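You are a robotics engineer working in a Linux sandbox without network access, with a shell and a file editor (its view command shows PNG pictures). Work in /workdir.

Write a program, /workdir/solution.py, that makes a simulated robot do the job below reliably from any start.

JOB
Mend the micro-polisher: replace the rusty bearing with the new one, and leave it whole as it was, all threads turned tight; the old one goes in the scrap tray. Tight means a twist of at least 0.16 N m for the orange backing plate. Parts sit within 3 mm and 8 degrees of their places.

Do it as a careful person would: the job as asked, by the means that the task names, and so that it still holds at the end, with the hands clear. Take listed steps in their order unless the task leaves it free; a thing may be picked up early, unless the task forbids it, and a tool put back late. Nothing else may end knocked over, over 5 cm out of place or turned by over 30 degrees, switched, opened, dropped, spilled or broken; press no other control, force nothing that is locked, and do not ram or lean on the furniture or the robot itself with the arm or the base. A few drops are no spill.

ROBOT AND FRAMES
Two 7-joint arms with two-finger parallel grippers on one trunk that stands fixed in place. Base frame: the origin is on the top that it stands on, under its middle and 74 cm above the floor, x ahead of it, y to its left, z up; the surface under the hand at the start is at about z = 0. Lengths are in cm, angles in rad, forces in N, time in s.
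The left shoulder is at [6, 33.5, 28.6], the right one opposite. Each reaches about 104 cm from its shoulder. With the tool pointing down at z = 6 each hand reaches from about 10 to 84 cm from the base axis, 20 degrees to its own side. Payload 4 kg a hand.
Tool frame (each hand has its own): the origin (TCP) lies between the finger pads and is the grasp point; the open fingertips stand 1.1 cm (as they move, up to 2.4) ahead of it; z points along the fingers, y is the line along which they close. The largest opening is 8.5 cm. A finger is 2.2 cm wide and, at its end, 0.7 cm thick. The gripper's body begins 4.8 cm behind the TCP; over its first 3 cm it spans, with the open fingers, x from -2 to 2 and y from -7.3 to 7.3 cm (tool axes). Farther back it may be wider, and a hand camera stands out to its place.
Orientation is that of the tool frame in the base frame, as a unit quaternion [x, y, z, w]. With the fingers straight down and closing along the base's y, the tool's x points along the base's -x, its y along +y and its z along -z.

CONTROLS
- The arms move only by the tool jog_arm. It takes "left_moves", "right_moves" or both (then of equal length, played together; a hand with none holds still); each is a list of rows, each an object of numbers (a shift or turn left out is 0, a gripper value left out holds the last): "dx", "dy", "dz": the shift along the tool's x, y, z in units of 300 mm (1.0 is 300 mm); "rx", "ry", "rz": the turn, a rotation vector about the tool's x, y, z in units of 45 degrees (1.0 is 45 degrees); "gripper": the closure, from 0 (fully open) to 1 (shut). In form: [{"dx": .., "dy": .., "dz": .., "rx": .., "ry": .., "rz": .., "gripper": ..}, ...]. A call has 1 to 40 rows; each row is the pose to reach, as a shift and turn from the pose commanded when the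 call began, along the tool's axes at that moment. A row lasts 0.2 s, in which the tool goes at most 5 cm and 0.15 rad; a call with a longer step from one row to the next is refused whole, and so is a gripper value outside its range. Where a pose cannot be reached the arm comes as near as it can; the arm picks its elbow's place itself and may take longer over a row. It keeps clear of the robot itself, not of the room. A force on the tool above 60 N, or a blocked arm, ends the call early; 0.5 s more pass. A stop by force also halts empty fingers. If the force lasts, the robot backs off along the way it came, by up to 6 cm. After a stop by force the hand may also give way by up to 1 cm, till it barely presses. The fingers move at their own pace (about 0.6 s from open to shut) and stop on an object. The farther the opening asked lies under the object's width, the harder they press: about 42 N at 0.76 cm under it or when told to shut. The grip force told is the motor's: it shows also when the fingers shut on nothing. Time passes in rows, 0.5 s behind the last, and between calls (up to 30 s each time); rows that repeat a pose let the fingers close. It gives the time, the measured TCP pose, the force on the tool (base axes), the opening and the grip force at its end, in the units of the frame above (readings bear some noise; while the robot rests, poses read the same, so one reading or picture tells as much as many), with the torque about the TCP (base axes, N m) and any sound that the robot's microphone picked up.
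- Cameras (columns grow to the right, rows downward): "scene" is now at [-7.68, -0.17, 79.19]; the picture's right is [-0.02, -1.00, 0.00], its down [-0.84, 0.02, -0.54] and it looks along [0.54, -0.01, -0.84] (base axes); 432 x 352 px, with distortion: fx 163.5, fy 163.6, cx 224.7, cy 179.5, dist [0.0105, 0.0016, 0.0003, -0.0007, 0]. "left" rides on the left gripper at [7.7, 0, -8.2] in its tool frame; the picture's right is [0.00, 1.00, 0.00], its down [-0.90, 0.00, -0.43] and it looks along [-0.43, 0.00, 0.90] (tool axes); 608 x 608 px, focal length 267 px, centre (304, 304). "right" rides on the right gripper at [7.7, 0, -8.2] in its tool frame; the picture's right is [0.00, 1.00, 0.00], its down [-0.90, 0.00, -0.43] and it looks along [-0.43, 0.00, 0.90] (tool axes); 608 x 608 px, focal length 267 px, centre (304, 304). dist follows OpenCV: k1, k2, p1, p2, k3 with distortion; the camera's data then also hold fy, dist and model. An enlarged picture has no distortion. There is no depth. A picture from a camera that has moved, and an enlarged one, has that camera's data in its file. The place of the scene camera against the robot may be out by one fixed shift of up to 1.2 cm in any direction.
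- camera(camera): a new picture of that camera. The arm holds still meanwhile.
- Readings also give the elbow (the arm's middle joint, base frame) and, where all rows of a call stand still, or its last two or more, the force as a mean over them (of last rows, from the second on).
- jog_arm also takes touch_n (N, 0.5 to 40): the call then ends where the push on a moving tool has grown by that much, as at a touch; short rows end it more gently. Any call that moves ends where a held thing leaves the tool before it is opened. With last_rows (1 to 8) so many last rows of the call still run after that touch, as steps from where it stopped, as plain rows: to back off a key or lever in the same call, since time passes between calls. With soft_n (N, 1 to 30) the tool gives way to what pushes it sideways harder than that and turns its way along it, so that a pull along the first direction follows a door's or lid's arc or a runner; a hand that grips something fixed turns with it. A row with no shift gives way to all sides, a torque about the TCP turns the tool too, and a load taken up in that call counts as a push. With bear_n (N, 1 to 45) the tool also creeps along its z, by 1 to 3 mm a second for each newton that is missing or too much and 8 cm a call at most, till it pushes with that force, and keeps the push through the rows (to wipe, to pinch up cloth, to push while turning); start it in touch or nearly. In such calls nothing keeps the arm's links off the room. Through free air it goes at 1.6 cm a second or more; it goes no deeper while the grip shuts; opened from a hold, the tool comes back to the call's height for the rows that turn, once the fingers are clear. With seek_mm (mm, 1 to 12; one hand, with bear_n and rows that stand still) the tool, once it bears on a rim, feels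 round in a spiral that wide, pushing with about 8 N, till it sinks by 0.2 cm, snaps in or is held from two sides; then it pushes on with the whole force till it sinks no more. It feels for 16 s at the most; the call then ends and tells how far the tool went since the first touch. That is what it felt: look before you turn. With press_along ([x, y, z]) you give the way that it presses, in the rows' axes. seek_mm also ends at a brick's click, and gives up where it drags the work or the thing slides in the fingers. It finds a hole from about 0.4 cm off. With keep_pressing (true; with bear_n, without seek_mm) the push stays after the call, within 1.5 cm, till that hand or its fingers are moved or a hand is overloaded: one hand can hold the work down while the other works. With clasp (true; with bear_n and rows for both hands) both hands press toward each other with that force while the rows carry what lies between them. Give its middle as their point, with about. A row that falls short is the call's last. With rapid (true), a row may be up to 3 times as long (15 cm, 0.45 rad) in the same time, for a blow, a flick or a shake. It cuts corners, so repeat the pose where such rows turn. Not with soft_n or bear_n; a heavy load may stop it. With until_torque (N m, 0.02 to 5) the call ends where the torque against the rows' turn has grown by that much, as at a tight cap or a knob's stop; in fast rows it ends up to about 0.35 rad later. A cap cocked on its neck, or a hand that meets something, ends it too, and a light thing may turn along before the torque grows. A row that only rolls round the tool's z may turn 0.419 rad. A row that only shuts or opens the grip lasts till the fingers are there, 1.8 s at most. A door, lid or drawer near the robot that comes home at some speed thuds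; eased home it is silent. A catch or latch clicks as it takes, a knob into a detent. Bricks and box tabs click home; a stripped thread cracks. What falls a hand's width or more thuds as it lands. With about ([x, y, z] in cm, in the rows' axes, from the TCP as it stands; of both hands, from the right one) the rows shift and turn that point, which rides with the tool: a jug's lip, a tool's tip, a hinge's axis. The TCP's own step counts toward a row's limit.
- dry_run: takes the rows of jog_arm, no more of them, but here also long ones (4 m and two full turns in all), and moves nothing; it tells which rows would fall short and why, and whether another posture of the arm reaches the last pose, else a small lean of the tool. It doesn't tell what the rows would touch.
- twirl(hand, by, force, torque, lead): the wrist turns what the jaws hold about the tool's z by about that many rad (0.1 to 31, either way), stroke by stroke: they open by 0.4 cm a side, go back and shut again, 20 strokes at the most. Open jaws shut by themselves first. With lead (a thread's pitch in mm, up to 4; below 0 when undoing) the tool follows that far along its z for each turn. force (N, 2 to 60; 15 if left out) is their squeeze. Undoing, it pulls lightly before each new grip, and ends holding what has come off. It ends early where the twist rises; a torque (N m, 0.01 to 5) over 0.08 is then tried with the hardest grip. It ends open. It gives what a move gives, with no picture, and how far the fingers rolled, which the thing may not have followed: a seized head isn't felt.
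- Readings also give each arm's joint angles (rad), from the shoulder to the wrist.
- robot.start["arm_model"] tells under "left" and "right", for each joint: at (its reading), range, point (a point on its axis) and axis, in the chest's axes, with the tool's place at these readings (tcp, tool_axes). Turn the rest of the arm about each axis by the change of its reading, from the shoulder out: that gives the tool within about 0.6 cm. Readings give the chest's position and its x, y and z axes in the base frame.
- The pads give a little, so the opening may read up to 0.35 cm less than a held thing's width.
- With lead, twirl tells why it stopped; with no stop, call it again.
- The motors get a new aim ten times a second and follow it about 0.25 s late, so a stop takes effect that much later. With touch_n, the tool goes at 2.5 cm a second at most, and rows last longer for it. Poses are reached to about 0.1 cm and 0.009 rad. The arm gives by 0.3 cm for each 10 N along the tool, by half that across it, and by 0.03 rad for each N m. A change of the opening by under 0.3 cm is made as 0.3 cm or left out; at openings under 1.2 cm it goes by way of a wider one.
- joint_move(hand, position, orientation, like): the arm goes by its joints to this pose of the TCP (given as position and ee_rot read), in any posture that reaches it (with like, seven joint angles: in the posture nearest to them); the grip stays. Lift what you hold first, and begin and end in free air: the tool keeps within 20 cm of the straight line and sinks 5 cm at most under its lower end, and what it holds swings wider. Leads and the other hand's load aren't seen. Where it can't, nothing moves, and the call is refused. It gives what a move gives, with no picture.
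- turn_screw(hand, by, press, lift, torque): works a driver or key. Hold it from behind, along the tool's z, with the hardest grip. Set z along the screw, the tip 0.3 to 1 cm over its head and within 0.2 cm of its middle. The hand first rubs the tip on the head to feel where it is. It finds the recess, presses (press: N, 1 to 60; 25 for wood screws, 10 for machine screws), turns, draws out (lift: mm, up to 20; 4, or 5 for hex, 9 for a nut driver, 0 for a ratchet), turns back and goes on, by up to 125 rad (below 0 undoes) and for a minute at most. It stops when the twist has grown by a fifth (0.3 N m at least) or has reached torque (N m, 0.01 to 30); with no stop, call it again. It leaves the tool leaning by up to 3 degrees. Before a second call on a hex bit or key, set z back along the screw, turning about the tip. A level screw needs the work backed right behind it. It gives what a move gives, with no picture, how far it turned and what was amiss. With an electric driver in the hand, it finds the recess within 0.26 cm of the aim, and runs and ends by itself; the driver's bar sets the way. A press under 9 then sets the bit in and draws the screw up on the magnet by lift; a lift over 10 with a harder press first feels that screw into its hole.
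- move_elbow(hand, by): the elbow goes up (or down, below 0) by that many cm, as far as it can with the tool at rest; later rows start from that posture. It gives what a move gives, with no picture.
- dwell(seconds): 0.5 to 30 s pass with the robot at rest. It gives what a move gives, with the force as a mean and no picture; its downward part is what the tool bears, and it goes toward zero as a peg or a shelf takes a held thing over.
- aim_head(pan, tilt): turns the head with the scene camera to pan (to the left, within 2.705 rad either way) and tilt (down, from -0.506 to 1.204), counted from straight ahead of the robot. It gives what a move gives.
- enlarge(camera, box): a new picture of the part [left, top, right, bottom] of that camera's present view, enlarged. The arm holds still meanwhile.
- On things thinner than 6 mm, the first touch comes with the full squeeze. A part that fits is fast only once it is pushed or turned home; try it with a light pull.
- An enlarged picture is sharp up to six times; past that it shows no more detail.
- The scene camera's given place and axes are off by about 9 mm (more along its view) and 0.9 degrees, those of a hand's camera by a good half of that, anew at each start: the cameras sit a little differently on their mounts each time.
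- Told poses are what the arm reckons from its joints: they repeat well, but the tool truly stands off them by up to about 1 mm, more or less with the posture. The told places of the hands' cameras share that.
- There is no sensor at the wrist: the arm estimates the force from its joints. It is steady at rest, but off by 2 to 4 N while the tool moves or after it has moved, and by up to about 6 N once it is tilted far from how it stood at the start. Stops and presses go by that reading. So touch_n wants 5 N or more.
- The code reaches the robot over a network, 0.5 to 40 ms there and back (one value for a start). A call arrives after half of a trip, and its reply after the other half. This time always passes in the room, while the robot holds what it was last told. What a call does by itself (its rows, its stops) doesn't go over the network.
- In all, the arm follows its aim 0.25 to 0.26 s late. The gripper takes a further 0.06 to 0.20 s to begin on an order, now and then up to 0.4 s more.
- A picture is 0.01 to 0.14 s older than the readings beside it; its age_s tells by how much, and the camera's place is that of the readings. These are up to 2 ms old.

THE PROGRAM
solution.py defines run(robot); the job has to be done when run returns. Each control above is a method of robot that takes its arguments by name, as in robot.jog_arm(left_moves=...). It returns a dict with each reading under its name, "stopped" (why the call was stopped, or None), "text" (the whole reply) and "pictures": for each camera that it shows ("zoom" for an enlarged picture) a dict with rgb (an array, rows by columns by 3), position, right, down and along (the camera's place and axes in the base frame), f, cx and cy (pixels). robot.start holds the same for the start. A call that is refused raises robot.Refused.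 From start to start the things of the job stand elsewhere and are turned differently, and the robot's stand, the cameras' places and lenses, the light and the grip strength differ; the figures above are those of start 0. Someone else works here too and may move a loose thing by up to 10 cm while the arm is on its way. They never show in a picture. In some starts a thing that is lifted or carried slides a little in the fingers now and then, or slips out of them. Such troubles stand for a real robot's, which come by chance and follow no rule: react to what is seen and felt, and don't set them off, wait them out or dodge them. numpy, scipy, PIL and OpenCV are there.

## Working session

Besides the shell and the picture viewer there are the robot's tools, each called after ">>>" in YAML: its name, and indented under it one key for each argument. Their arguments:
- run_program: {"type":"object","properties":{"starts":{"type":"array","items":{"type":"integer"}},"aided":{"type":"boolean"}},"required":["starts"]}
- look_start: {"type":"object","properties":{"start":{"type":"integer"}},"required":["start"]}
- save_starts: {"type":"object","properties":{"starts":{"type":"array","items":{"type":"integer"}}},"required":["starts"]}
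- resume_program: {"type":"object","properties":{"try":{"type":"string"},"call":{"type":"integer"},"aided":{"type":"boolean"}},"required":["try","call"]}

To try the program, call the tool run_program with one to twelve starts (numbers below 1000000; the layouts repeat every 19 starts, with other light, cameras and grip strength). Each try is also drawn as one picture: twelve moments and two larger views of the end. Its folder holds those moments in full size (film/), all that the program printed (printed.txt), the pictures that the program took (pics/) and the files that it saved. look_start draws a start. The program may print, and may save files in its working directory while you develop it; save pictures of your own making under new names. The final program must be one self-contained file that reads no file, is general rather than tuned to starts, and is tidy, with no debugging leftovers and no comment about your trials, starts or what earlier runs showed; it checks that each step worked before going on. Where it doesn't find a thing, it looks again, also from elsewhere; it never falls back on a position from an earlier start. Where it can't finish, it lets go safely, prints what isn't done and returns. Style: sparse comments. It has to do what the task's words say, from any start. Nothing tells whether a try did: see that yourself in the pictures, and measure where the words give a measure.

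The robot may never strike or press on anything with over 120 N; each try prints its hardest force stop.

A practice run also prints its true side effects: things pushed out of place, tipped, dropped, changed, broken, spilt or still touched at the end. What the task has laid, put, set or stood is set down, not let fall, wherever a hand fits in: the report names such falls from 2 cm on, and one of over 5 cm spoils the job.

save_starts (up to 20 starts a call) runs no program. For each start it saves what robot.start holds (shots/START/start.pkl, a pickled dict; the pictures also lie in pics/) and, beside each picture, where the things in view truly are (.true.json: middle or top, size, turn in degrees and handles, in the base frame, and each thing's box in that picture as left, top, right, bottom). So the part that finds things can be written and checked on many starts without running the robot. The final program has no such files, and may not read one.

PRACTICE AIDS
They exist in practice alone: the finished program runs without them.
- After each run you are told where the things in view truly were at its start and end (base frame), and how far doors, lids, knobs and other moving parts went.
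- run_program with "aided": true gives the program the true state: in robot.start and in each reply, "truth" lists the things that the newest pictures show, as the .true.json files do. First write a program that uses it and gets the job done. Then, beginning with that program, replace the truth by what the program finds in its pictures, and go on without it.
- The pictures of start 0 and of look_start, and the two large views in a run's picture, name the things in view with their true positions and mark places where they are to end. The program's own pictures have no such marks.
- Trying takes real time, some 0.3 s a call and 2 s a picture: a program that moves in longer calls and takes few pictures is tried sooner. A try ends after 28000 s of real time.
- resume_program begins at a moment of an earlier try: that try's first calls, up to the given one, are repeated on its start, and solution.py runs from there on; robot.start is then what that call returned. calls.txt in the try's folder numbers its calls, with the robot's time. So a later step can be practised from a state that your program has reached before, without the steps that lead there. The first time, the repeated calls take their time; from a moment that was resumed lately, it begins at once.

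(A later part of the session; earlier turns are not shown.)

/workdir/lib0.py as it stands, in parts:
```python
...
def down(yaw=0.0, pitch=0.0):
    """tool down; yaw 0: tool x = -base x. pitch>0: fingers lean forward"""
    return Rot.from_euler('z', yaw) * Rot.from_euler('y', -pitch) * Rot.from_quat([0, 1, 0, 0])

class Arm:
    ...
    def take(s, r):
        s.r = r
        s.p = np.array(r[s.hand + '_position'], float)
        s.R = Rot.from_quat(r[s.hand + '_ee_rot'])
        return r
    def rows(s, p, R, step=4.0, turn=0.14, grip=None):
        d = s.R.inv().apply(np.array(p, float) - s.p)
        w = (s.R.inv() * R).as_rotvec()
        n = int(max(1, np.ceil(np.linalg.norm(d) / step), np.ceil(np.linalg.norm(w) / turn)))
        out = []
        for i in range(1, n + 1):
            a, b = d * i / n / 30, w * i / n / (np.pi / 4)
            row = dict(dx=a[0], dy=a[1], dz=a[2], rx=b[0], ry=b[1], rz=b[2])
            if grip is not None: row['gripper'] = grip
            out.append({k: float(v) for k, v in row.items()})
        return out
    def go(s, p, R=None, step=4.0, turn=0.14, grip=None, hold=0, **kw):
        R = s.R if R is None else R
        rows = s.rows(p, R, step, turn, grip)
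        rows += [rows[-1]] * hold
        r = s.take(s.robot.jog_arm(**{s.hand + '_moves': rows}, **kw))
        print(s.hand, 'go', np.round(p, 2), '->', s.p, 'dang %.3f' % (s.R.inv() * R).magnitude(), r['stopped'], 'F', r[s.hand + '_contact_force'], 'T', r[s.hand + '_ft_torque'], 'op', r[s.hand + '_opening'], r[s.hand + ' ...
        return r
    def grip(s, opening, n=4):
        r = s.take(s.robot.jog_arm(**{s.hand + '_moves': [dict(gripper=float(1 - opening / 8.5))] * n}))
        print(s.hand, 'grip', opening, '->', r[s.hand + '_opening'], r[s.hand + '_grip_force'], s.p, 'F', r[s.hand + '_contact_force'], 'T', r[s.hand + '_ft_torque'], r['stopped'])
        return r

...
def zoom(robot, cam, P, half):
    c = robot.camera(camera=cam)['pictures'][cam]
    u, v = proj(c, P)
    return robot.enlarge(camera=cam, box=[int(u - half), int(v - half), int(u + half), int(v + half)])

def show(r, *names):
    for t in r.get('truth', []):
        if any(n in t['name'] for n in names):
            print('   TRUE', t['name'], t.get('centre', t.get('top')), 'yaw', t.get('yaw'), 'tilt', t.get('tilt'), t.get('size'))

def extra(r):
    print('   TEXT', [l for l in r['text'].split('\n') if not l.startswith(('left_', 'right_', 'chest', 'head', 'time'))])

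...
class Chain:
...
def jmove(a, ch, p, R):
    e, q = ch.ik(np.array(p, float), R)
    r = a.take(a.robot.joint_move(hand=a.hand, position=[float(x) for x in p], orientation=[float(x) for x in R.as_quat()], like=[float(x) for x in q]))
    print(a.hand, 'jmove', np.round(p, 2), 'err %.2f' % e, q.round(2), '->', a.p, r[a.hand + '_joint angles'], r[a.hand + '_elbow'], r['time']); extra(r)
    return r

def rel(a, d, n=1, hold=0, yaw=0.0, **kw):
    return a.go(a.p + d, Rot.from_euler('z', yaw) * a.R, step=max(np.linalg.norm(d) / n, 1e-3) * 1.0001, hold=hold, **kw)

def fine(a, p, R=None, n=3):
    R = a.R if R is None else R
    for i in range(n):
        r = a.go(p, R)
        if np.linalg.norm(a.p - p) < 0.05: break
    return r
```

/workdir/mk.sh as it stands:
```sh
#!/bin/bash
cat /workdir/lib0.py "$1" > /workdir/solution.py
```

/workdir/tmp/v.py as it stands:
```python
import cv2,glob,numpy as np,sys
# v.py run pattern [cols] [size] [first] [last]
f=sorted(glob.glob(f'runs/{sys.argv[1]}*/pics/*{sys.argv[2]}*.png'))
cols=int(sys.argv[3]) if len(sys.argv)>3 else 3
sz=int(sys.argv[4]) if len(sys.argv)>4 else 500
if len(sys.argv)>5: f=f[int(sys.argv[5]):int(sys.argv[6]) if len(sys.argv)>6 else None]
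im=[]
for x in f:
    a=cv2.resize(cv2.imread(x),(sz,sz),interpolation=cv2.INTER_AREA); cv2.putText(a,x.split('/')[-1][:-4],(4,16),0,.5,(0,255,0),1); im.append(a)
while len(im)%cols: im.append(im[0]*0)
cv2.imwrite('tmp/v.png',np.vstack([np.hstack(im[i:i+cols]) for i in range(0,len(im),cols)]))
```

```bash
cd /workdir; cat > tmp/e7.py <<'E'

def run(robot):
    R = Arm(robot, 'right'); L = Arm(robot, 'left')
    S = np.array([49.8, -7.0, 0]); yaw = np.radians(-16)
    D = down(yaw + np.pi)
    print(robot.start['text'])
    print(robot.dry_run(right_moves=R.rows(S + [0, 0, 20], D)))
    r = R.go(S + [0, 0, 20], D); print(r['text'])
E
./mk.sh tmp/e7.py
```

```text
(no output)
```

>>> resume_program:
  try: "006_start1"
  call: 67
  aided: true

```text
start 1: the program ran to its end; ended at 231 s after 2 calls; force stops 0; side effects: spot polisher is still touched; spot plate is still touched; picture: runs/008_start1/film.png
truly, at the start (base frame, cm): micro-polisher middle [40.4, -4.5, 5.8], turned -16.0 degrees; new bearing middle [65.5, -6.2, 1.1], turned 0.0 degrees; bearing cover middle [49.8, -7.2, 6.8], turned -16.0 degrees; blue dust seal middle [49.8, -7.2, 8.0], turned -16.0 degrees; brass counterweight middle [50.3, -7.3, 9.0], turned -16.0 degrees; white spacer middle [49.8, -7.2, 10.0], turned -16.0 degrees; orange backing plate middle [49.8, -7.2, 11.9], turned -16.0 degrees; yellow foam pad middle [49.8, -7.2, 14.2], turned -16.0 degrees; scrap tray top [66.9, 7.6, 0.4], turned 3.0 degrees; polisher leaflet middle [48.3, 28.1, 13.3], turned 0.0 degrees; teal parts tray middle [65.5, -6.2, 0.6], turned 0.0 degrees
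truly, at the end (base frame, cm): micro-polisher middle [40.3, -4.3, 5.8], turned -16.0 degrees; new bearing middle [65.5, -6.2, 1.1], turned 0.0 degrees; bearing cover middle [49.8, -7.0, 6.8], turned -16.0 degrees; blue dust seal middle [49.8, -7.0, 8.0], turned -16.0 degrees; brass counterweight middle [50.2, -7.1, 9.0], turned -16.0 degrees; white spacer middle [49.8, -7.0, 10.0], turned -16.0 degrees; orange backing plate middle [49.6, -7.0, 17.0], turned -99.0 degrees; yellow foam pad middle [52.1, -20.0, 1.0], turned -16.0 degrees; scrap tray top [66.9, 7.6, 0.4], turned 3.0 degrees; teal parts tray middle [65.5, -6.2, 0.6], turned 0.0 degrees; scrap tray middle [66.9, 7.6, 1.2], turned 3.0 degrees; polisher leaflet middle [48.3, 28.1, 13.3], turned 0.0 degrees
ing', 'centre': [65.5, -6.2, 1.1], 'size': [3.0, 3.0, 1.4], 'yaw': 0.0, 'tilt': 0, 'foot_top_z': [0.4, 1.8]}, {'name': 'bearing cover', 'centre': [49.8, -7.0, 6.8], 'size': [4.3, 4.3, 1.4], 'yaw': -16.0, 'tilt': 0, 'foot_top_z': [6.1, 7.5]}, {'name': 'blue dust seal', 'centre': [49.8, -7.0, 8.0], 'size': [3.4, 3.4, 0.9], 'yaw': -16.0, 'tilt': 0, 'foot_top_z': [7.5, 8.4]}, {'name': 'brass counterweight', 'centre': [50.2, -7.1, 9.0], 'size': [3.8, 4.2, 1.1], 'yaw': -16.0, 'tilt': 0, 'foot_top_z': [8.4, 9.5]}, {'name': 'white spacer', 'centre': [49.8, -7.0, 10.0], 'size': [2.2, 2.2, 1.0], 'yaw': -16.0, 'tilt': 0, 'foot_top_z': [9.5, 10.5]}, {'name': 'orange backing plate', 'centre': [49.8, -7.0, 17.0], 'size': [5.2, 5.1, 2.6], 'yaw': -129.0, 'tilt': 2, 'foot_top_z': [15.6, 18.4]}, {'name': 'yellow foam pad', 'centre': [52.1, -20.0, 1.0], 'size': [5.4, 5.3, 2.0], 'yaw': -16.0, 'tilt': 0, 'foot_top_z': [0.0, 2.0]}, {'name': 'scrap tray', 'top': [66.9, 7.6, 0.4], 'size': [11.4, 10.4], 'yaw': 3.0}, {'name': 'teal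 parts tray', 'centre': [65.5, -6.2, 0.6], 'size': [10.0, 10.0, 1.2], 'yaw': 0.0, 'tilt': 0, 'foot_top_z': [0.0, 1.2]}, {'name': 'scrap tray', 'centre': [66.9, 7.6, 1.2], 'size': [12.0, 11.0, 2.4], 'yaw': 3.0, 'tilt': 0, 'foot_top_z': [0.0, 2.4]}, {'name': 'polisher leaflet', 'centre': [48.3, 28.1, 13.3], 'size': [42.0, 19.3, 26.5], 'yaw': 0.0, 'tilt': 0, 'foot_top_z': [0.0, 26.5]}], 'pictures': {}}
right go [49.8 -7.  20. ] -> [49.57 -7.05 19.49] dang 1.449 None F [0.7, -0.4, 0.1] T [0.18, 0.11, 0.0] op 5.07 33.6 t 231.5
time: 231.5
left_position: [40.14, -4.3, 3.89]
left_ee_rot: [0.135, 0.98, -0.021, 0.147]
left_contact_force: [-1.0, 1.9, 0.6]
left_ft_torque: [0.13, 0.55, -0.39]
left_opening: 5.21
left_grip_force: 33.0
left_joint angles: [0.899, 0.707, -0.056, 1.909, 0.665, 0.358, 1.873]
left_elbow: [23.41, 11.98, 60.6]
right_position: [49.57, -7.05, 19.49]
right_ee_rot: [-0.649, 0.76, -0.006, 0.004]
right_contact_force: [0.7, -0.4, 0.1]
right_ft_torque: [0.18, 0.11, 0.0]
right_opening: 5.07
right_grip_force: 33.6
right_joint angles: [-0.002, 1.415, -2.03, 1.447, 1.477, 2.046, 3.056]
right_elbow: [47.5, -34.62, 35.59]
right hand out of reach, approached as far as the arm can: row 5 (row 5: joint 6, 7 at its end (1 is at the shoulder); short by 0.2 cm and 0.14 rad)
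right joints allow a turn about the tool's z of: [6.283, 0.0]
chest position: [-0.0, 0.01, 28.61]
chest axes: [[1.0, 0.0, 0.0], [0.0, 1.0, 0.0], [0.0, 0.0, 1.0]]
head pan, tilt: [0.12, 0.993]
```

```bash
cd /workdir; python3 - <<'E'
s=open('lib0.py').read()
s=s.replace("""        w = (s.R.inv() * R).as_rotvec()
""","""        w = (s.R.inv() * R).as_rotvec()
        q7 = s.r[s.hand + '_joint angles'][6] * (1 if s.hand == 'left' else -1)
        if abs(q7 + w[2]) > 3.0 and abs(w[2]) > 0.5 and q7 * w[2] > 0:
            w = w * (1 - 2 * np.pi / np.linalg.norm(w))
""").replace("r = s.take(s.robot.jog_arm(**{s.hand + '_moves': rows}, **kw))","r = s.take(s.robot.jog_arm(**{s.hand + '_moves': rows}, **kw))\n        if 'out of reach' in r['text']: extra(r); raise SystemExit")
open('lib0.py','w').write(s)
s=open('tmp/e6.py').read()
s=s.replace("    R.go(S + [0, 0, 20], D)\n","    R.go(S + [0, 0, 20], D)\n    jmove(R, Chain(robot.start, 'right'), S + [0, 0, 22], D) if 'arm_model' in robot.start else print(robot.move_elbow(hand='right', by=20)['right_elbow'])\n",1)
open('tmp/e6.py','w').write(s)
E
./mk.sh tmp/e6.py
```

```text
(no output)
```

>>> resume_program:
  try: "006_start1"
  call: 67
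  aided: true

```text
start 1: the program ran to its end; ended at 372 s after 141 calls; force stops 0; side effects: spot polisher is still touched; picture: runs/009_start1/film.png
truly, at the start (base frame, cm): micro-polisher middle [40.4, -4.5, 5.8], turned -16.0 degrees; new bearing middle [65.5, -6.2, 1.1], turned 0.0 degrees; bearing cover middle [49.8, -7.2, 6.8], turned -16.0 degrees; blue dust seal middle [49.8, -7.2, 8.0], turned -16.0 degrees; brass counterweight middle [50.3, -7.3, 9.0], turned -16.0 degrees; white spacer middle [49.8, -7.2, 10.0], turned -16.0 degrees; orange backing plate middle [49.8, -7.2, 11.9], turned -16.0 degrees; yellow foam pad middle [49.8, -7.2, 14.2], turned -16.0 degrees; scrap tray top [66.9, 7.6, 0.4], turned 3.0 degrees; polisher leaflet middle [48.3, 28.1, 13.3], turned 0.0 degrees; teal parts tray middle [65.5, -6.2, 0.6], turned 0.0 degrees
truly, at the end (base frame, cm): micro-polisher middle [40.5, -3.3, 6.2], turned -16.0 degrees; new bearing middle [65.5, -6.2, 1.1], turned 0.0 degrees; bearing cover middle [43.8, -29.0, 0.7], turned -15.0 degrees; blue dust seal middle [51.9, -27.0, 0.5], turned -16.0 degrees; brass counterweight middle [58.3, -24.1, 0.6], turned -16.0 degrees; white spacer middle [57.9, -17.0, 0.5], turned -16.0 degrees; orange backing plate middle [44.0, -21.9, 1.3], turned -16.0 degrees; yellow foam pad middle [52.1, -20.0, 1.0], turned -16.0 degrees; rusty bearing middle [50.1, -5.6, 8.1], turned -16.0 degrees; scrap tray top [66.9, 7.6, 0.4], turned 3.0 degrees; teal parts tray middle [65.5, -6.2, 0.6], turned 0.0 degrees; scrap tray middle [66.9, 7.6, 1.2], turned 3.0 degrees; polisher leaflet middle [48.3, 28.1, 13.3], turned 0.0 degrees
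.75 -7.    9.32] dang 0.000 None F [0.6, -0.7, -11.3] T [0.12, 0.07, -0.11] op 3.0 33.9 t 357.8
right go [49.8 -7.  16. ] -> [49.46 -7.07 15.95] dang 0.011 None F [-2.8, 0.8, -22.5] T [0.24, -0.02, -0.11] op 0.76 33.3 t 361.1
   TRUE micro-polisher [40.3, -4.4, 7.3] yaw -16.0 tilt 7 [26.8, 5.8, 11.6]
   TRUE rusty bearing [49.5, -7.1, 10.4] yaw -17.0 tilt 7 [3.0, 3.0, 1.4]
right go [58  3 16] -> [54.71 -1.78 18.24] dang 0.018 stopped in row 4 (right hand): the held thing left the tool; the commanded pose is now the measured one F [0.1, -1.2, -3.9] T [0.23, 0.11, 0.02] op 0.0 24.4 t 362.4
right go [58  3  4] -> [57.93  2.79  3.81] dang 0.008 None F [-0.8, -0.4, -1.9] T [0.1, -0.05, -0.01] op 0.0 24.6 t 363.8
right go [58.   3.   1.5] -> [58.08  2.96  2.38] dang 0.005 stopped in row 1 (right hand): the force on the tool changed by as much as was asked; the commanded pose now lies on the row's line, as far along as the tool got F [0.7, -1.3, 0.4] T [0.16, 0.08, -0.18] op 0.0 24.8 t 365.3
right grip 4.5 -> 4.51 0.0 [58.02  2.92  2.33] F [1.6, -2.0, -0.5] T [0.44, 0.29, -0.18] None
right go [58  3  8] -> [58.02  3.02  8.09] dang 0.003 None F [0.8, 0.7, -1.3] T [-0.12, 0.0, 0.06] op 4.51 0.1 t 368.3
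   TRUE rusty bearing [50.1, -5.6, 8.1] yaw -16.0 tilt 9 [3.0, 3.0, 1.4]
right go [58  3 18] -> [58.01  3.08 18.02] dang 0.005 None F [1.2, -0.1, -1.7] T [-0.09, 0.15, 0.02] op 4.51 0.0 t 369.4
right go [49.8 -7.  18. ] -> [49.79 -7.01 17.85] dang 0.005 None F [1.0, -0.4, -2.6] T [0.02, 0.23, -0.11] op 4.51 0.0 t 371.5
   TRUE micro-polisher [40.5, -3.3, 6.2] yaw -16.0 tilt 9 [26.8, 5.8, 11.6]
   TRUE new bearing [65.5, -6.2, 1.1] yaw 0.0 tilt 0 [3.0, 3.0, 1.4]
   TRUE bearing cover [43.8, -29.0, 0.7] yaw -15.0 tilt 0 [4.3, 4.3, 1.4]
   TRUE blue dust seal [51.9, -27.0, 0.5] yaw -16.0 tilt 0 [3.4, 3.4, 0.9]
   TRUE brass counterweight [58.3, -24.1, 0.6] yaw -16.0 tilt 0 [3.8, 4.2, 1.1]
   TRUE white spacer [57.9, -17.0, 0.5] yaw -16.0 tilt 0 [2.2, 2.2, 1.0]
   TRUE orange backing plate [44.0, -21.9, 1.3] yaw -16.0 tilt 0 [5.2, 5.1, 2.6]
   TRUE yellow foam pad [52.1, -20.0, 1.0] yaw -16.0 tilt 0 [5.4, 5.3, 2.0]
   TRUE rusty bearing [50.1, -5.6, 8.1] yaw -16.0 tilt 9 [3.0, 3.0, 1.4]
   TRUE scrap tray [66.9, 7.6, 0.4] yaw 3.0 tilt None [11.4, 10.4]
   TRUE teal parts tray [65.5, -6.2, 0.6] yaw 0.0 tilt 0 [10.0, 10.0, 1.2]
   TRUE scrap tray [66.9, 7.6, 1.2] yaw 3.0 tilt 0 [12.0, 11.0, 2.4]
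   TRUE polisher leaflet [48.3, 28.1, 13.3] yaw 0.0 tilt 0 [42.0, 19.3, 26.5]
```

```bash
cd /workdir; grep -v "^right go \[\(44\|58\|52\)" runs/009_start1/printed.txt | sed 's/right //; s/None//; s/dang.....[0-9]//; s/T \[[^]]*\]//' | cut -c1-125 | head -110 | grep -v "TRUE micro\|go \[49.8 -7.  18" ; python3 tmp/v.py 009 zoom 4 400
```

```text
go [49.8 -7.  20. ] -> [49.76 -6.98 19.99]   F [1.3, -0.8, -0.6]  op 5.07 33.6 t 236.3
jmove [49.8 -7.  22. ] err 0.01 [ 0.38  0.56 -0.26  1.4   0.15  1.2  -0.93] -> [49.84 -6.99 21.98] [0.389, 0.562, -0.23, 1.39
   TEX
go [ 44 -22  20] -> [ 43.92 -22.06  20.04]   F [1.2, -1.0, -0.6]  op 5.07 33.9 t 239.5
go [ 44.  -22.    4.6] -> [ 43.98 -21.97   4.58]   F [0.3, -0.9, -1.8]  op 5.07 33.6 t 240.8
go [ 44. -22.   2.] -> [ 44.06 -21.94   3.83]  stopped in row 1 (right hand): the force on the tool changed by as much as was
grip 6.5 -> 6.55 0.0 [ 44.06 -21.94   3.83] F [0.5, -0.9, -2.3]  
go [ 44 -22   9] -> [ 43.98 -22.04   9.07]   F [0.5, -0.9, -1.0]  op 6.55 0.0 t 244.6
   TRUE orange backing plate [44.0, -21.9, 1.3] yaw -16.0 tilt 0 [5.2, 5.1, 2.6]
go [ 44 -22  20] -> [ 43.97 -22.01  19.96]   F [-0.2, -0.8, -1.5]  op 6.55 0.1 t 245.9
----- spacer
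   TRUE white spacer [49.7, -7.0, 10.0] yaw -16.0 tilt 0 [2.2, 2.2, 1.0]
{'name': 'white spacer', 'centre': [49.7, -7.0, 10.0], 'size': [2.2, 2.2, 1.0], 'yaw': -16.0, 'tilt': 0, 'foot_top_z': [9.5, 
grip 3.7 -> 3.75 0.0 [49.8  -6.94 17.85] F [0.5, -1.3, -1.0]  
go [49.8  -7.   12.13] -> [49.79 -7.05 12.08]   F [-0.1, -1.9, -0.6]  op 3.75 0.0 t 250.4
go [49.8  -7.   12.13] -> [49.82 -7.01 12.27]   F [0.4, -1.4, -1.5]  op 3.75 0.1 t 251.1
go [49.8  -7.   12.13] -> [49.79 -6.96 12.08]   F [0.4, -1.3, -0.8]  op 3.75 0.0 t 251.8
grip 0 -> 2.21 34.0 [49.8  -6.95 12.09] F [-1.1, -0.6, -1.4]  
go [49.8  -6.95 12.29] -> [49.83 -6.97 12.29]   F [1.9, -0.7, -0.9]  op 2.21 33.8 t 254.9
go [49.83 -6.97 12.49] -> [49.82 -6.99 12.5 ]   F [-0.2, -0.6, -0.6]  op 2.21 33.9 t 256.0
go [49.82 -6.99 12.7 ] -> [49.83 -6.97 12.69]   F [-0.1, -1.4, -2.1]  op 2.21 33.6 t 257.1
go [49.83 -6.97 12.89] -> [49.81 -6.99 12.88]   F [-0.3, -0.1, -1.2]  op 2.21 33.7 t 258.2
go [49.81 -6.99 13.08] -> [49.8  -6.98 13.06]   F [-0.8, -0.5, -2.2]  op 2.21 33.8 t 259.3
go [49.8 -7.  16. ] -> [49.76 -7.   16.  ]   F [0.7, 0.0, -2.0]  op 2.21 34.3 t 261.0
   TRUE white spacer [49.7, -7.0, 13.9] yaw -16.0 tilt 0 [2.2, 2.2, 1.0]
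go [ 58 -17  16] -> [ 58.05 -16.98  15.97]   F [1.6, -1.4, -2.2]  op 2.21 34.1 t 262.4
go [ 58 -17   4] -> [ 58.11 -16.99   4.09]   F [0.2, 0.0, 0.0]  op 2.21 33.3 t 263.5
go [ 58.  -17.    1.5] -> [ 57.97 -16.99   2.57]  stopped in row 1 (right hand): the force on the tool changed by as much as 
grip 3.7 -> 3.67 0.1 [ 57.98 -16.99   2.57] F [0.1, -0.3, -0.7]  
go [ 58 -17   8] -> [ 57.95 -16.95   8.07]   F [0.1, -2.0, -2.2]  op 3.67 0.0 t 267.6
   TRUE white spacer [57.9, -17.0, 0.5] yaw -16.0 tilt 0 [2.2, 2.2, 1.0]
go [ 58 -17  18] -> [ 58.08 -17.03  17.97]   F [0.3, -1.4, -2.2]  op 3.67 0.1 t 268.9
----- brass
   TRUE brass counterweight [50.2, -7.1, 9.0] yaw -16.0 tilt 0 [3.8, 4.2, 1.1]
{'name': 'brass counterweight', 'centre': [50.2, -7.1, 9.0], 'size': [3.8, 4.2, 1.1], 'yaw': -16.0, 'tilt': 0, 'foot_top_z': 
grip 5.7 -> 5.68 0.1 [49.72 -7.03 17.92] F [0.3, -0.8, -1.2]  
go [49.8  -7.   10.83] -> [49.8  -6.99 10.77]   F [0.8, -0.3, -1.0]  op 5.68 0.0 t 272.7
go [49.8  -7.   10.83] -> [49.81 -7.02 10.88]   F [0.6, -0.3, -0.9]  op 5.68 0.0 t 273.4
go [49.8  -7.   10.83] -> [49.81 -7.02 10.87]   F [0.5, -0.4, -0.9]  op 5.68 0.1 t 274.1
grip 0 -> 4.23 33.6 [49.81 -7.02 10.87] F [0.7, 0.0, 0.1]  
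go [49.81 -7.02 11.07] -> [49.81 -7.05 10.99]   F [0.5, -0.9, -1.9]  op 4.23 33.4 t 277.4
go [49.81 -7.05 11.19] -> [49.8  -7.02 11.24]   F [0.8, -0.1, -1.6]  op 4.23 33.5 t 278.5
go [49.8  -7.02 11.44] -> [49.77 -7.03 11.43]   F [0.3, -0.1, -2.6]  op 4.23 33.3 t 279.6
go [49.77 -7.03 11.63] -> [49.79 -7.02 11.61]   F [0.3, -1.6, -3.0]  op 4.23 33.7 t 280.8
go [49.79 -7.02 11.81] -> [49.77 -7.04 11.77]   F [1.8, 0.0, -2.5]  op 4.23 33.3 t 281.9
go [49.8 -7.  16. ] -> [49.83 -6.93 16.08]   F [-0.2, -1.4, -2.6]  op 4.23 33.8 t 284.2
   TRUE brass counterweight [50.2, -7.0, 14.2] yaw -16.0 tilt 0 [3.8, 4.2, 1.1]
go [ 58 -24  16] -> [ 58.02 -23.99  16.1 ]   F [1.1, 0.3, -1.5]  op 4.23 33.7 t 285.7
go [ 58 -24   4] -> [ 58.   -23.96   4.  ]   F [0.6, -0.7, -2.1]  op 4.23 34.0 t 287.1
go [ 58.  -24.    1.5] -> [ 57.95 -24.06   2.49]  stopped in row 1 (right hand): the force on the tool changed by as much as 
grip 5.7 -> 5.71 0.1 [ 57.95 -24.05   2.49] F [0.2, -0.9, -2.2]  
go [ 58 -24   8] -> [ 58.   -23.96   8.06]   F [0.6, -1.5, -1.8]  op 5.71 0.0 t 291.0
   TRUE brass counterweight [58.3, -24.1, 0.6] yaw -16.0 tilt 0 [3.8, 4.2, 1.1]
go [ 58 -24  18] -> [ 57.96 -24.    17.93]   F [-0.3, -0.8, -1.3]  op 5.71 0.1 t 292.3
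----- seal
   TRUE blue dust seal [49.7, -6.9, 8.0] yaw -16.0 tilt 0 [3.4, 3.4, 0.9]
{'name': 'blue dust seal', 'centre': [49.7, -6.9, 8.0], 'size': [3.4, 3.4, 0.9], 'yaw': -16.0, 'tilt': 0, 'foot_top_z': [7.5,
grip 4.9 -> 4.93 0.1 [49.81 -7.05 18.02] F [1.0, -0.4, -1.2]  
go [49.8  -7.   10.04] -> [49.79 -6.98 10.02]   F [0.2, -0.4, -0.7]  op 4.93 0.0 t 296.3
grip 0 -> 3.39 34.0 [49.77 -6.96 10.03] F [0.5, 0.5, -0.2]  
go [49.77 -6.96 10.23] -> [49.74 -7.02 10.04]   F [0.6, -0.8, -5.6]  op 3.39 33.7 t 299.6
go [49.74 -7.02 10.24] -> [49.77 -7.03 10.23]   F [0.7, -0.7, -8.3]  op 3.39 33.9 t 300.7
go [49.77 -7.03 10.43] -> [49.77 -7.   10.43]   F [1.7, -1.9, -7.6]  op 3.39 34.0 t 301.8
go [49.77 -7.   10.63] -> [49.75 -7.02 10.6 ]   F [0.7, -0.5, -7.1]  op 3.39 34.0 t 302.9
go [49.75 -7.02 10.8 ] -> [49.76 -7.01 10.79]   F [1.1, -0.8, -8.6]  op 3.39 34.3 t 304.0
go [49.8 -7.  16. ] -> [49.83 -6.99 16.28]   F [1.3, -1.7, -1.0]  op 3.39 33.9 t 306.7
   TRUE blue dust seal [49.8, -6.9, 14.2] yaw -16.0 tilt 1 [3.4, 3.4, 0.9]
go [ 52 -27  16] -> [ 51.98 -26.92  15.91]   F [0.7, -0.6, -1.0]  op 3.39 33.4 t 309.2
go [ 52 -27   4] -> [ 52.01 -27.01   4.01]   F [2.0, -0.4, -1.5]  op 3.39 33.6 t 311.1
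go [ 52.  -27.    1.5] -> [ 52.02 -27.07   2.54]  stopped in row 1 (right hand): the force on the tool changed by as much as 
grip 4.9 -> 4.87 0.2 [ 52.02 -27.07   2.53] F [1.5, 0.6, -1.0]  
go [ 52 -27   8] -> [ 51.99 -27.02   8.03]   F [0.5, -0.1, -1.5]  op 4.87 0.1 t 315.2
   TRUE blue dust seal [51.9, -27.0, 0.5] yaw -16.0 tilt 0 [3.4, 3.4, 0.9]
go [ 52 -27  18] -> [ 51.9  -26.9   17.94]   F [0.1, -1.4, -1.3]  op 4.87 0.0 t 317.1
----- cover
   TRUE bearing cover [49.7, -6.9, 6.8] yaw -16.0 tilt 0 [4.3, 4.3, 1.4]
{'name': 'bearing cover', 'centre': [49.7, -6.9, 6.8], 'size': [4.3, 4.3, 1.4], 'yaw': -16.0, 'tilt': 0, 'foot_top_z': [6.1, 
grip 5.7 -> 5.68 0.0 [49.83 -7.1  17.99] F [0.8, -0.8, -1.3]  
go [49.8  -7.    8.53] -> [49.79 -7.08  8.44]   F [0.9, -2.5, -0.5]  op 5.68 0.2 t 322.2
go [49.8  -7.    8.53] -> [49.75 -6.99  8.57]   F [0.7, -1.4, -0.7]  op 5.68 0.0 t 323.0
go [49.8  -7.    8.53] -> [49.87 -6.96  8.57]   F [1.4, -0.9, -0.1]  op 5.68 0.1 t 323.7
grip 0 -> 4.28 33.2 [49.87 -6.96  8.56] F [1.6, -1.0, 0.2]  
go [49.87 -6.96  8.76] -> [49.88 -6.99  8.76]   F [0.7, -1.8, -2.0]  op 4.28 33.8 t 326.9
go [49.88 -6.99  8.96] -> [49.86 -6.98  8.95]   F [0.2, -0.3, -0.5]  op 4.28 33.4 t 328.0
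go [49.86 -6.98  9.15] -> [49.89 -7.    9.13]   F [-0.5, -0.4, -2.1]  op 4.28 33.6 t 329.1
go [49.89 -7.    9.33] -> [49.87 -6.98  9.35]   F [0.4, -2.2, -1.5]  op 4.28 33.5 t 330.3
go [49.87 -6.98  9.55] -> [49.86 -6.99  9.53]   F [0.4, -0.3, -1.4]  op 4.28 33.6 t 331.4
go [49.8 -7.  16. ] -> [49.81 -6.97 16.04]   F [0.5, -0.9, -2.2]  op 4.28 33.7 t 334.5
   TRUE bearing cover [49.6, -6.9, 14.3] yaw -15.0 tilt 0 [4.3, 4.3, 1.4]
go [ 44 -29  16] -> [ 44.03 -28.94  15.95]   F [1.1, -0.5, -1.4]  op 4.28 33.8 t 337.0
go [ 44 -29   4] -> [ 43.99 -29.02   3.99]   F [0.8, 0.6, -0.7]  op 4.28 33.9 t 338.9
go [ 44.  -29.    1.5] -> [ 44.01 -29.01   2.51]  stopped in row 1 (right hand): the force on the tool changed by as much as 
grip 5.7 -> 5.71 0.1 [ 44.01 -29.01   2.51] F [0.5, -1.4, -0.1]  
go [ 44 -29   8] -> [ 44.01 -29.02   8.02]   F [1.3, -1.2, -0.7]  op 5.71 0.0 t 343.0
   TRUE bearing cover [43.8, -29.0, 0.7] yaw -15.0 tilt 0 [4.3, 4.3, 1.4]
go [ 44 -29  18] -> [ 44.01 -29.01  18.  ]   F [0.6, -1.3, -0.8]  op 5.71 0.0 t 344.3
----- rusty
   TRUE rusty bearing [49.7, -6.8, 6.3] yaw -16.0 tilt 0 [3.0, 3.0, 1.4]
{'name': 'rusty bearing', 'centre': [49.7, -6.8, 6.3], 'size': [3.0, 3.0, 1.4], 'yaw': -16.0, 'tilt': 0, 'foot_top_z': [5.6, 
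grip 4.5 -> 4.51 0.0 [49.9  -6.97 17.97] F [1.2, -0.6, -2.2]  
go [49.8  -7.    8.63] -> [49.69 -7.01  8.6 ]   F [-0.2, -1.8, -1.5]  op 4.51 0.1 t 348.7
```

View /workdir/tmp/v.png

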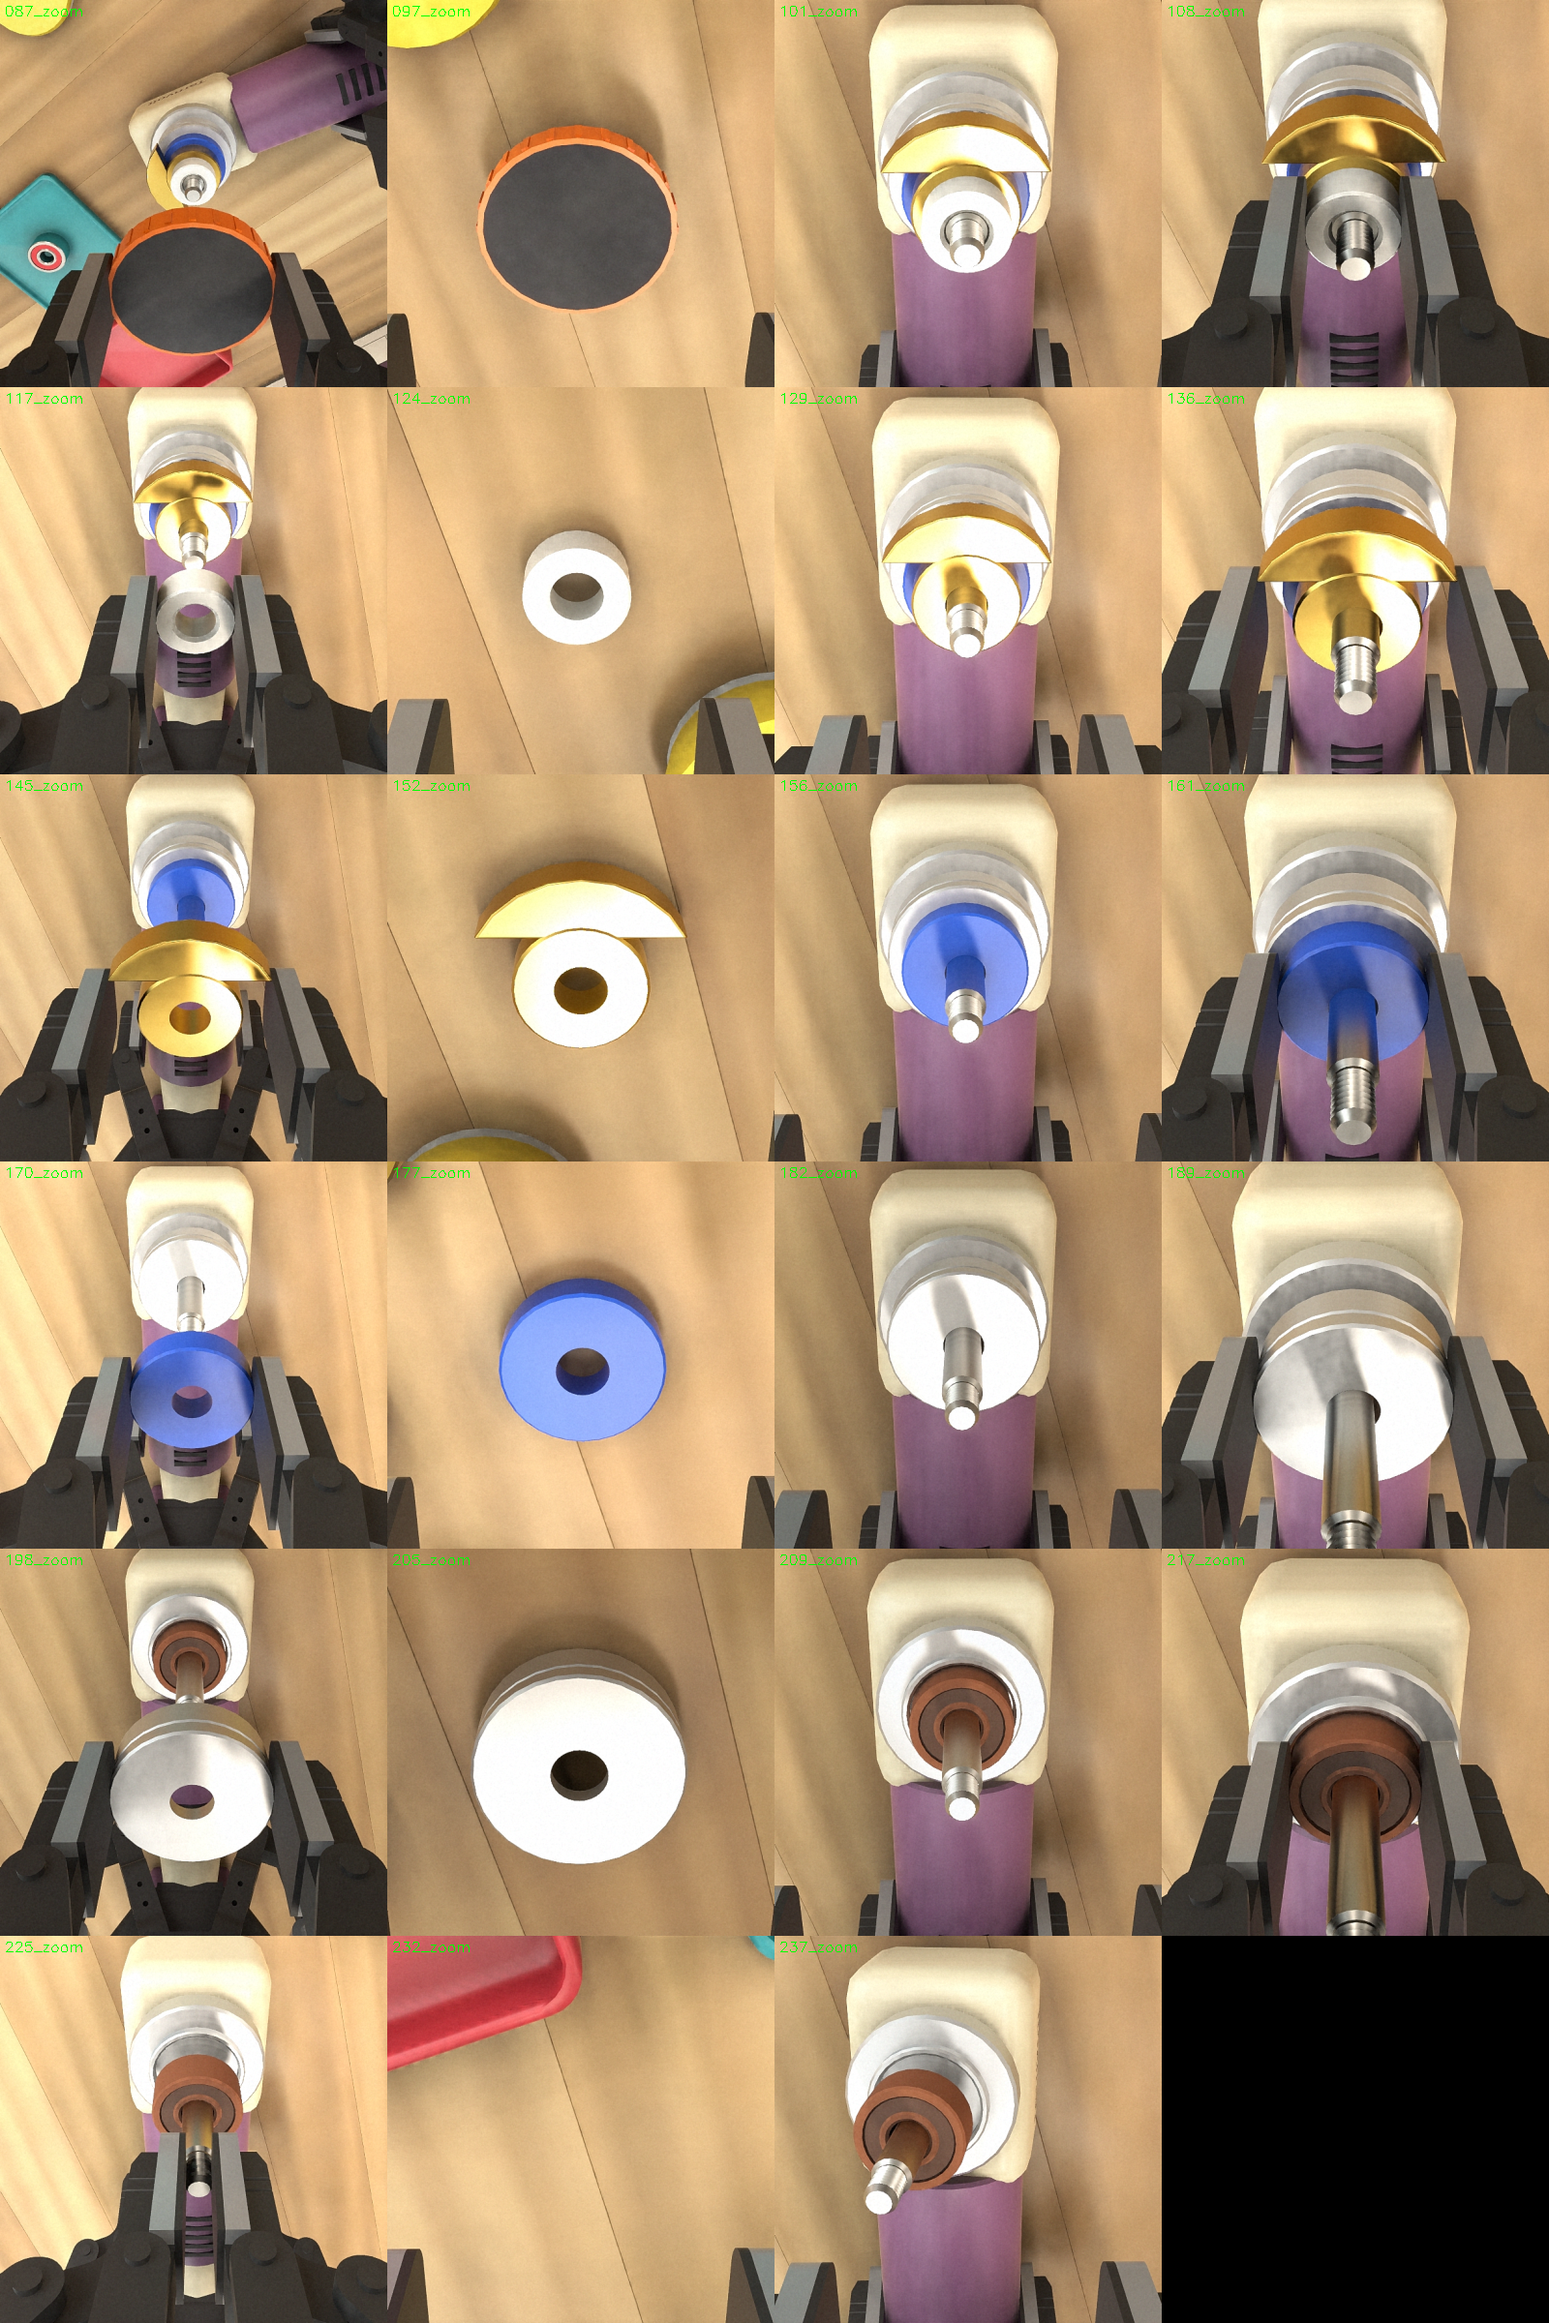

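```bash
cd /workdir; grep -A14 "\-\-\- rusty" runs/009_start1/printed.txt | sed 's/right //; s/None//; s/dang.....[0-9]//' | cut -c1-135 | tail -11; grep -n "" runs/009_start1/calls.txt | sed -n '180,200p' | tr '\n' ';'; ls runs/009_start1/film; python3 -c "
from PIL import Image
import glob
f=sorted(glob.glob('runs/009_start1/film/*'))
print([Image.open(x).size for x in f][:3], Image.open('runs/009_start1/film.png').size)"
```

```text
grip 4.5 -> 4.51 0.0 [49.9  -6.97 17.97] F [1.2, -0.6, -2.2] T [0.16, 0.25, -0.02] 
go [49.8  -7.    8.63] -> [49.69 -7.01  8.6 ]   F [-0.2, -1.8, -1.5] T [0.53, -0.01, 0.03] op 4.51 0.1 t 348.7
go [49.8  -7.    8.63] -> [49.93 -7.    8.68]   F [0.7, -0.9, 0.3] T [0.33, 0.04, -0.13] op 4.51 0.0 t 349.4
go [49.8  -7.    8.63] -> [49.76 -7.03  8.64]   F [2.1, -0.5, -1.6] T [0.2, 0.26, -0.1] op 4.51 0.1 t 350.1
grip 0 -> 3.0 33.8 [49.77 -7.    8.69] F [0.2, 1.3, -1.1] T [0.31, 0.04, 0.04] 
go [49.77 -7.    8.89] -> [49.77 -6.99  8.69]   F [0.2, -0.9, -2.8] T [0.41, -0.06, -0.15] op 3.0 33.8 t 353.4
go [49.77 -6.99  8.89] -> [49.77 -6.99  8.82]   F [1.3, 1.0, -7.6] T [0.0, -0.09, -0.13] op 3.0 32.9 t 354.5
go [49.77 -6.99  9.02] -> [49.77 -7.    8.98]   F [0.2, -0.7, -8.1] T [0.14, -0.12, -0.15] op 3.0 34.0 t 355.6
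go [49.77 -7.    9.18] -> [49.78 -6.98  9.16]   F [1.0, -0.3, -9.6] T [0.06, 0.12, 0.04] op 3.0 33.8 t 356.7
go [49.78 -6.98  9.36] -> [49.75 -7.    9.32]   F [0.6, -0.7, -11.3] T [0.12, 0.07, -0.11] op 3.0 33.9 t 357.8
go [49.8 -7.  16. ] -> [49.46 -7.07 15.95]   F [-2.8, 0.8, -22.5] T [0.24, -0.02, -0.11] op 0.76 33.3 t 361.1
180:180 346.0 s jog_arm;181:181 346.0 s camera;182:182 346.0 s enlarge;183:183 347.6 s jog_arm;184:184 348.7 s jog_arm;185:185 349.4 s jog_arm;186:186 350.1 s jog_arm;187:187 352.2 s jog_arm;188:188 352.2 s camera;189:189 352.2 s enlarge;190:190 353.4 s jog_arm;191:191 354.5 s jog_arm;192:192 355.6 s jog_arm;193:193 356.7 s jog_arm;194:194 357.8 s jog_arm;195:195 361.1 s jog_arm;196:196 361.1 s camera;197:197 361.2 s enlarge;198:198 362.4 s jog_arm;199:199 363.8 s jog_arm;200:200 365.3 s jog_arm;00_230s.png
01_242s.png
02_255s.png
03_269s.png
04_284s.png
05_300s.png
06_300s.png
07_317s.png
08_334s.png
09_352s.png
10_372s.png
11_372s.png
[(640, 400), (640, 400), (640, 400)] (1280, 1000)grep: warning: stray \ before -
grep: warning: stray \ before -
```

View /workdir/runs/009_start1/film.png

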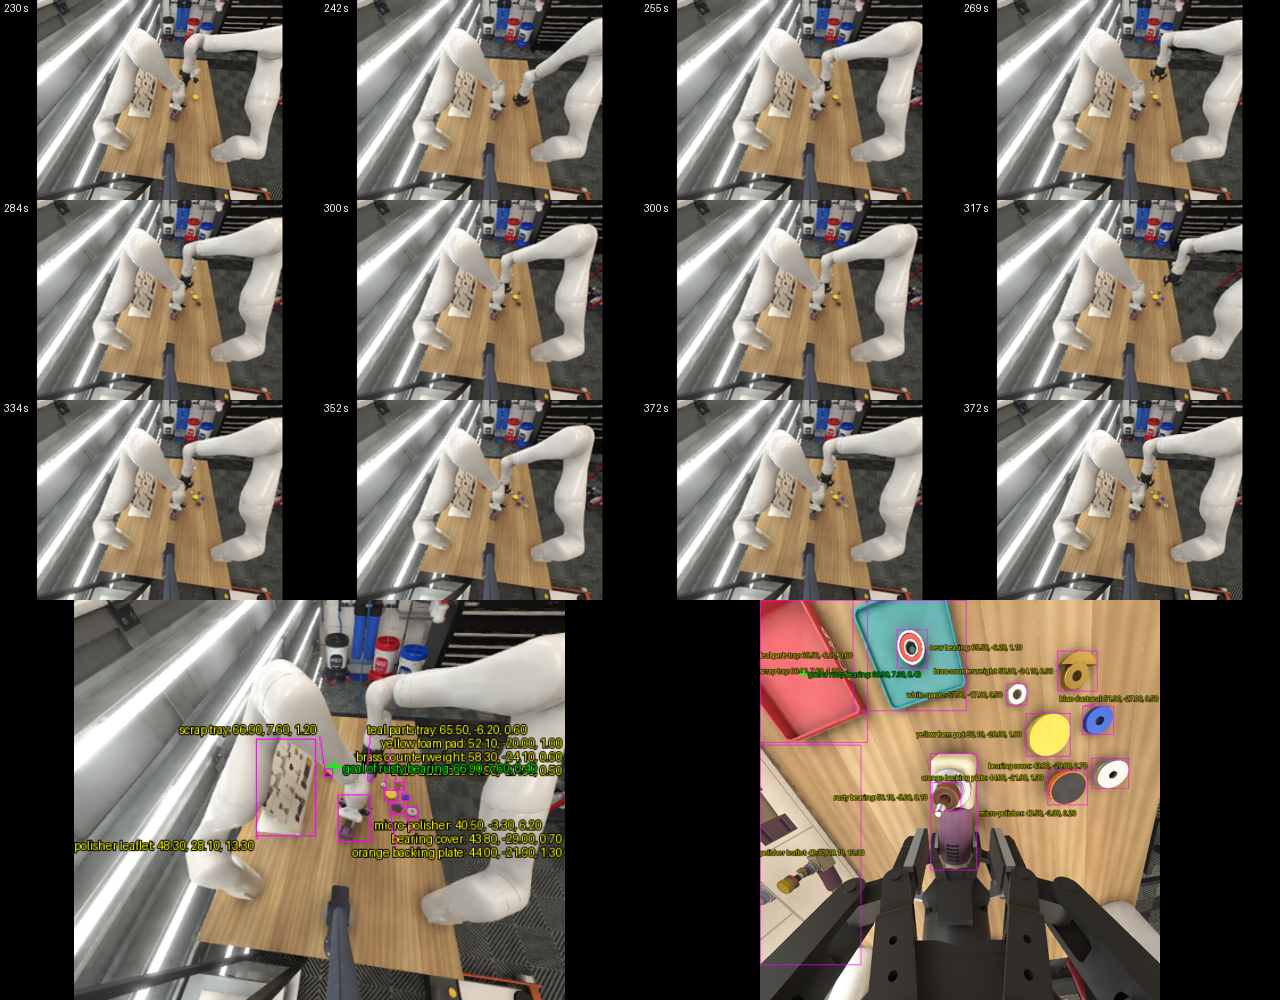

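```bash
cd /workdir; cat >> lib0.py <<'E'

def tip(o): return 1.06 + np.sqrt(5.71 ** 2 - (3.758 - (8.5 - o) / 2) ** 2) - 4.304
def true(r, name):
    for t in r.get('truth', []):
        if name in t['name'] and 'centre' in t: return np.array(t['centre'])
E
cat > tmp/e8.py <<'E'

def run(robot):
    R = Arm(robot, 'right'); L = Arm(robot, 'left')
    yaw = np.radians(-16)
    D = down(yaw + np.pi)
    r = L.take(robot.jog_arm(left_moves=[{}] * 8, bear_n=25, keep_pressing=True, press_along=[float(x) for x in L.R.inv().apply([0, 0, -1])]))
    print(L.p, r['left_contact_force'], r['left_opening']); extra(r)
    r = robot.camera(camera='right'); show(r, 'micro', 'rusty')
    S = true(r, 'rusty') * [1, 1, 0]
    fine(R, S + [0, 0, 8.55], D)
    R.grip(0, 6)
    for i in range(14):
        r = rel(R, [0, 0, 0.4], 2, hold=2); print('      L', r['left_position'], r['left_contact_force'])
    r = zoom(robot, 'right', S + [0, 0, 13], 110); show(r, 'rusty', 'micro')
    R.go(S + [0, 0, 16], D)
    spot = [63, 4]
    R.go(spot + [16], D); R.go(spot + [5], D); R.go(spot + [1.5], D, touch_n=5)
    R.grip(4.5); R.go(spot + [9], D)
    R.go([65.5, -6.2, 9], D)
    r = zoom(robot, 'right', [65.5, -6.2, 1.8], 60); show(r, 'bearing')
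    fine(R, [65.5, -6.2, 0.4 + 0.65 + tip(3)], D); R.grip(0, 6)
    R.go([65.5, -6.2, 17], D); R.go(S + [0, 0, 17], D)
    r = zoom(robot, 'right', S + [0, 0, 13], 110); show(r, 'bearing', 'micro')
    print('      L', r['truth'][0], R.r['left_position'], R.r['left_contact_force'])
    S = true(r, 'micro') * [1, 1, 0] + 9.8 * np.array([np.cos(yaw), np.sin(yaw), 0])
    fine(R, S + [0, 0, 15], D)
    for i in range(19):
        r = rel(R, [0, 0, -0.4], 2, hold=2)
        if r['right_contact_force'][2] > 30: break
    r = zoom(robot, 'right', S + [0, 0, 7], 110); show(r, 'bearing', 'micro')
    R.grip(4.5)
    R.go(S + [0, 0, 17], D)
    r = zoom(robot, 'right', S + [0, 0, 9], 70); show(r, 'bearing', 'micro')
E
./mk.sh tmp/e8.py
```

```text
(no output)
```

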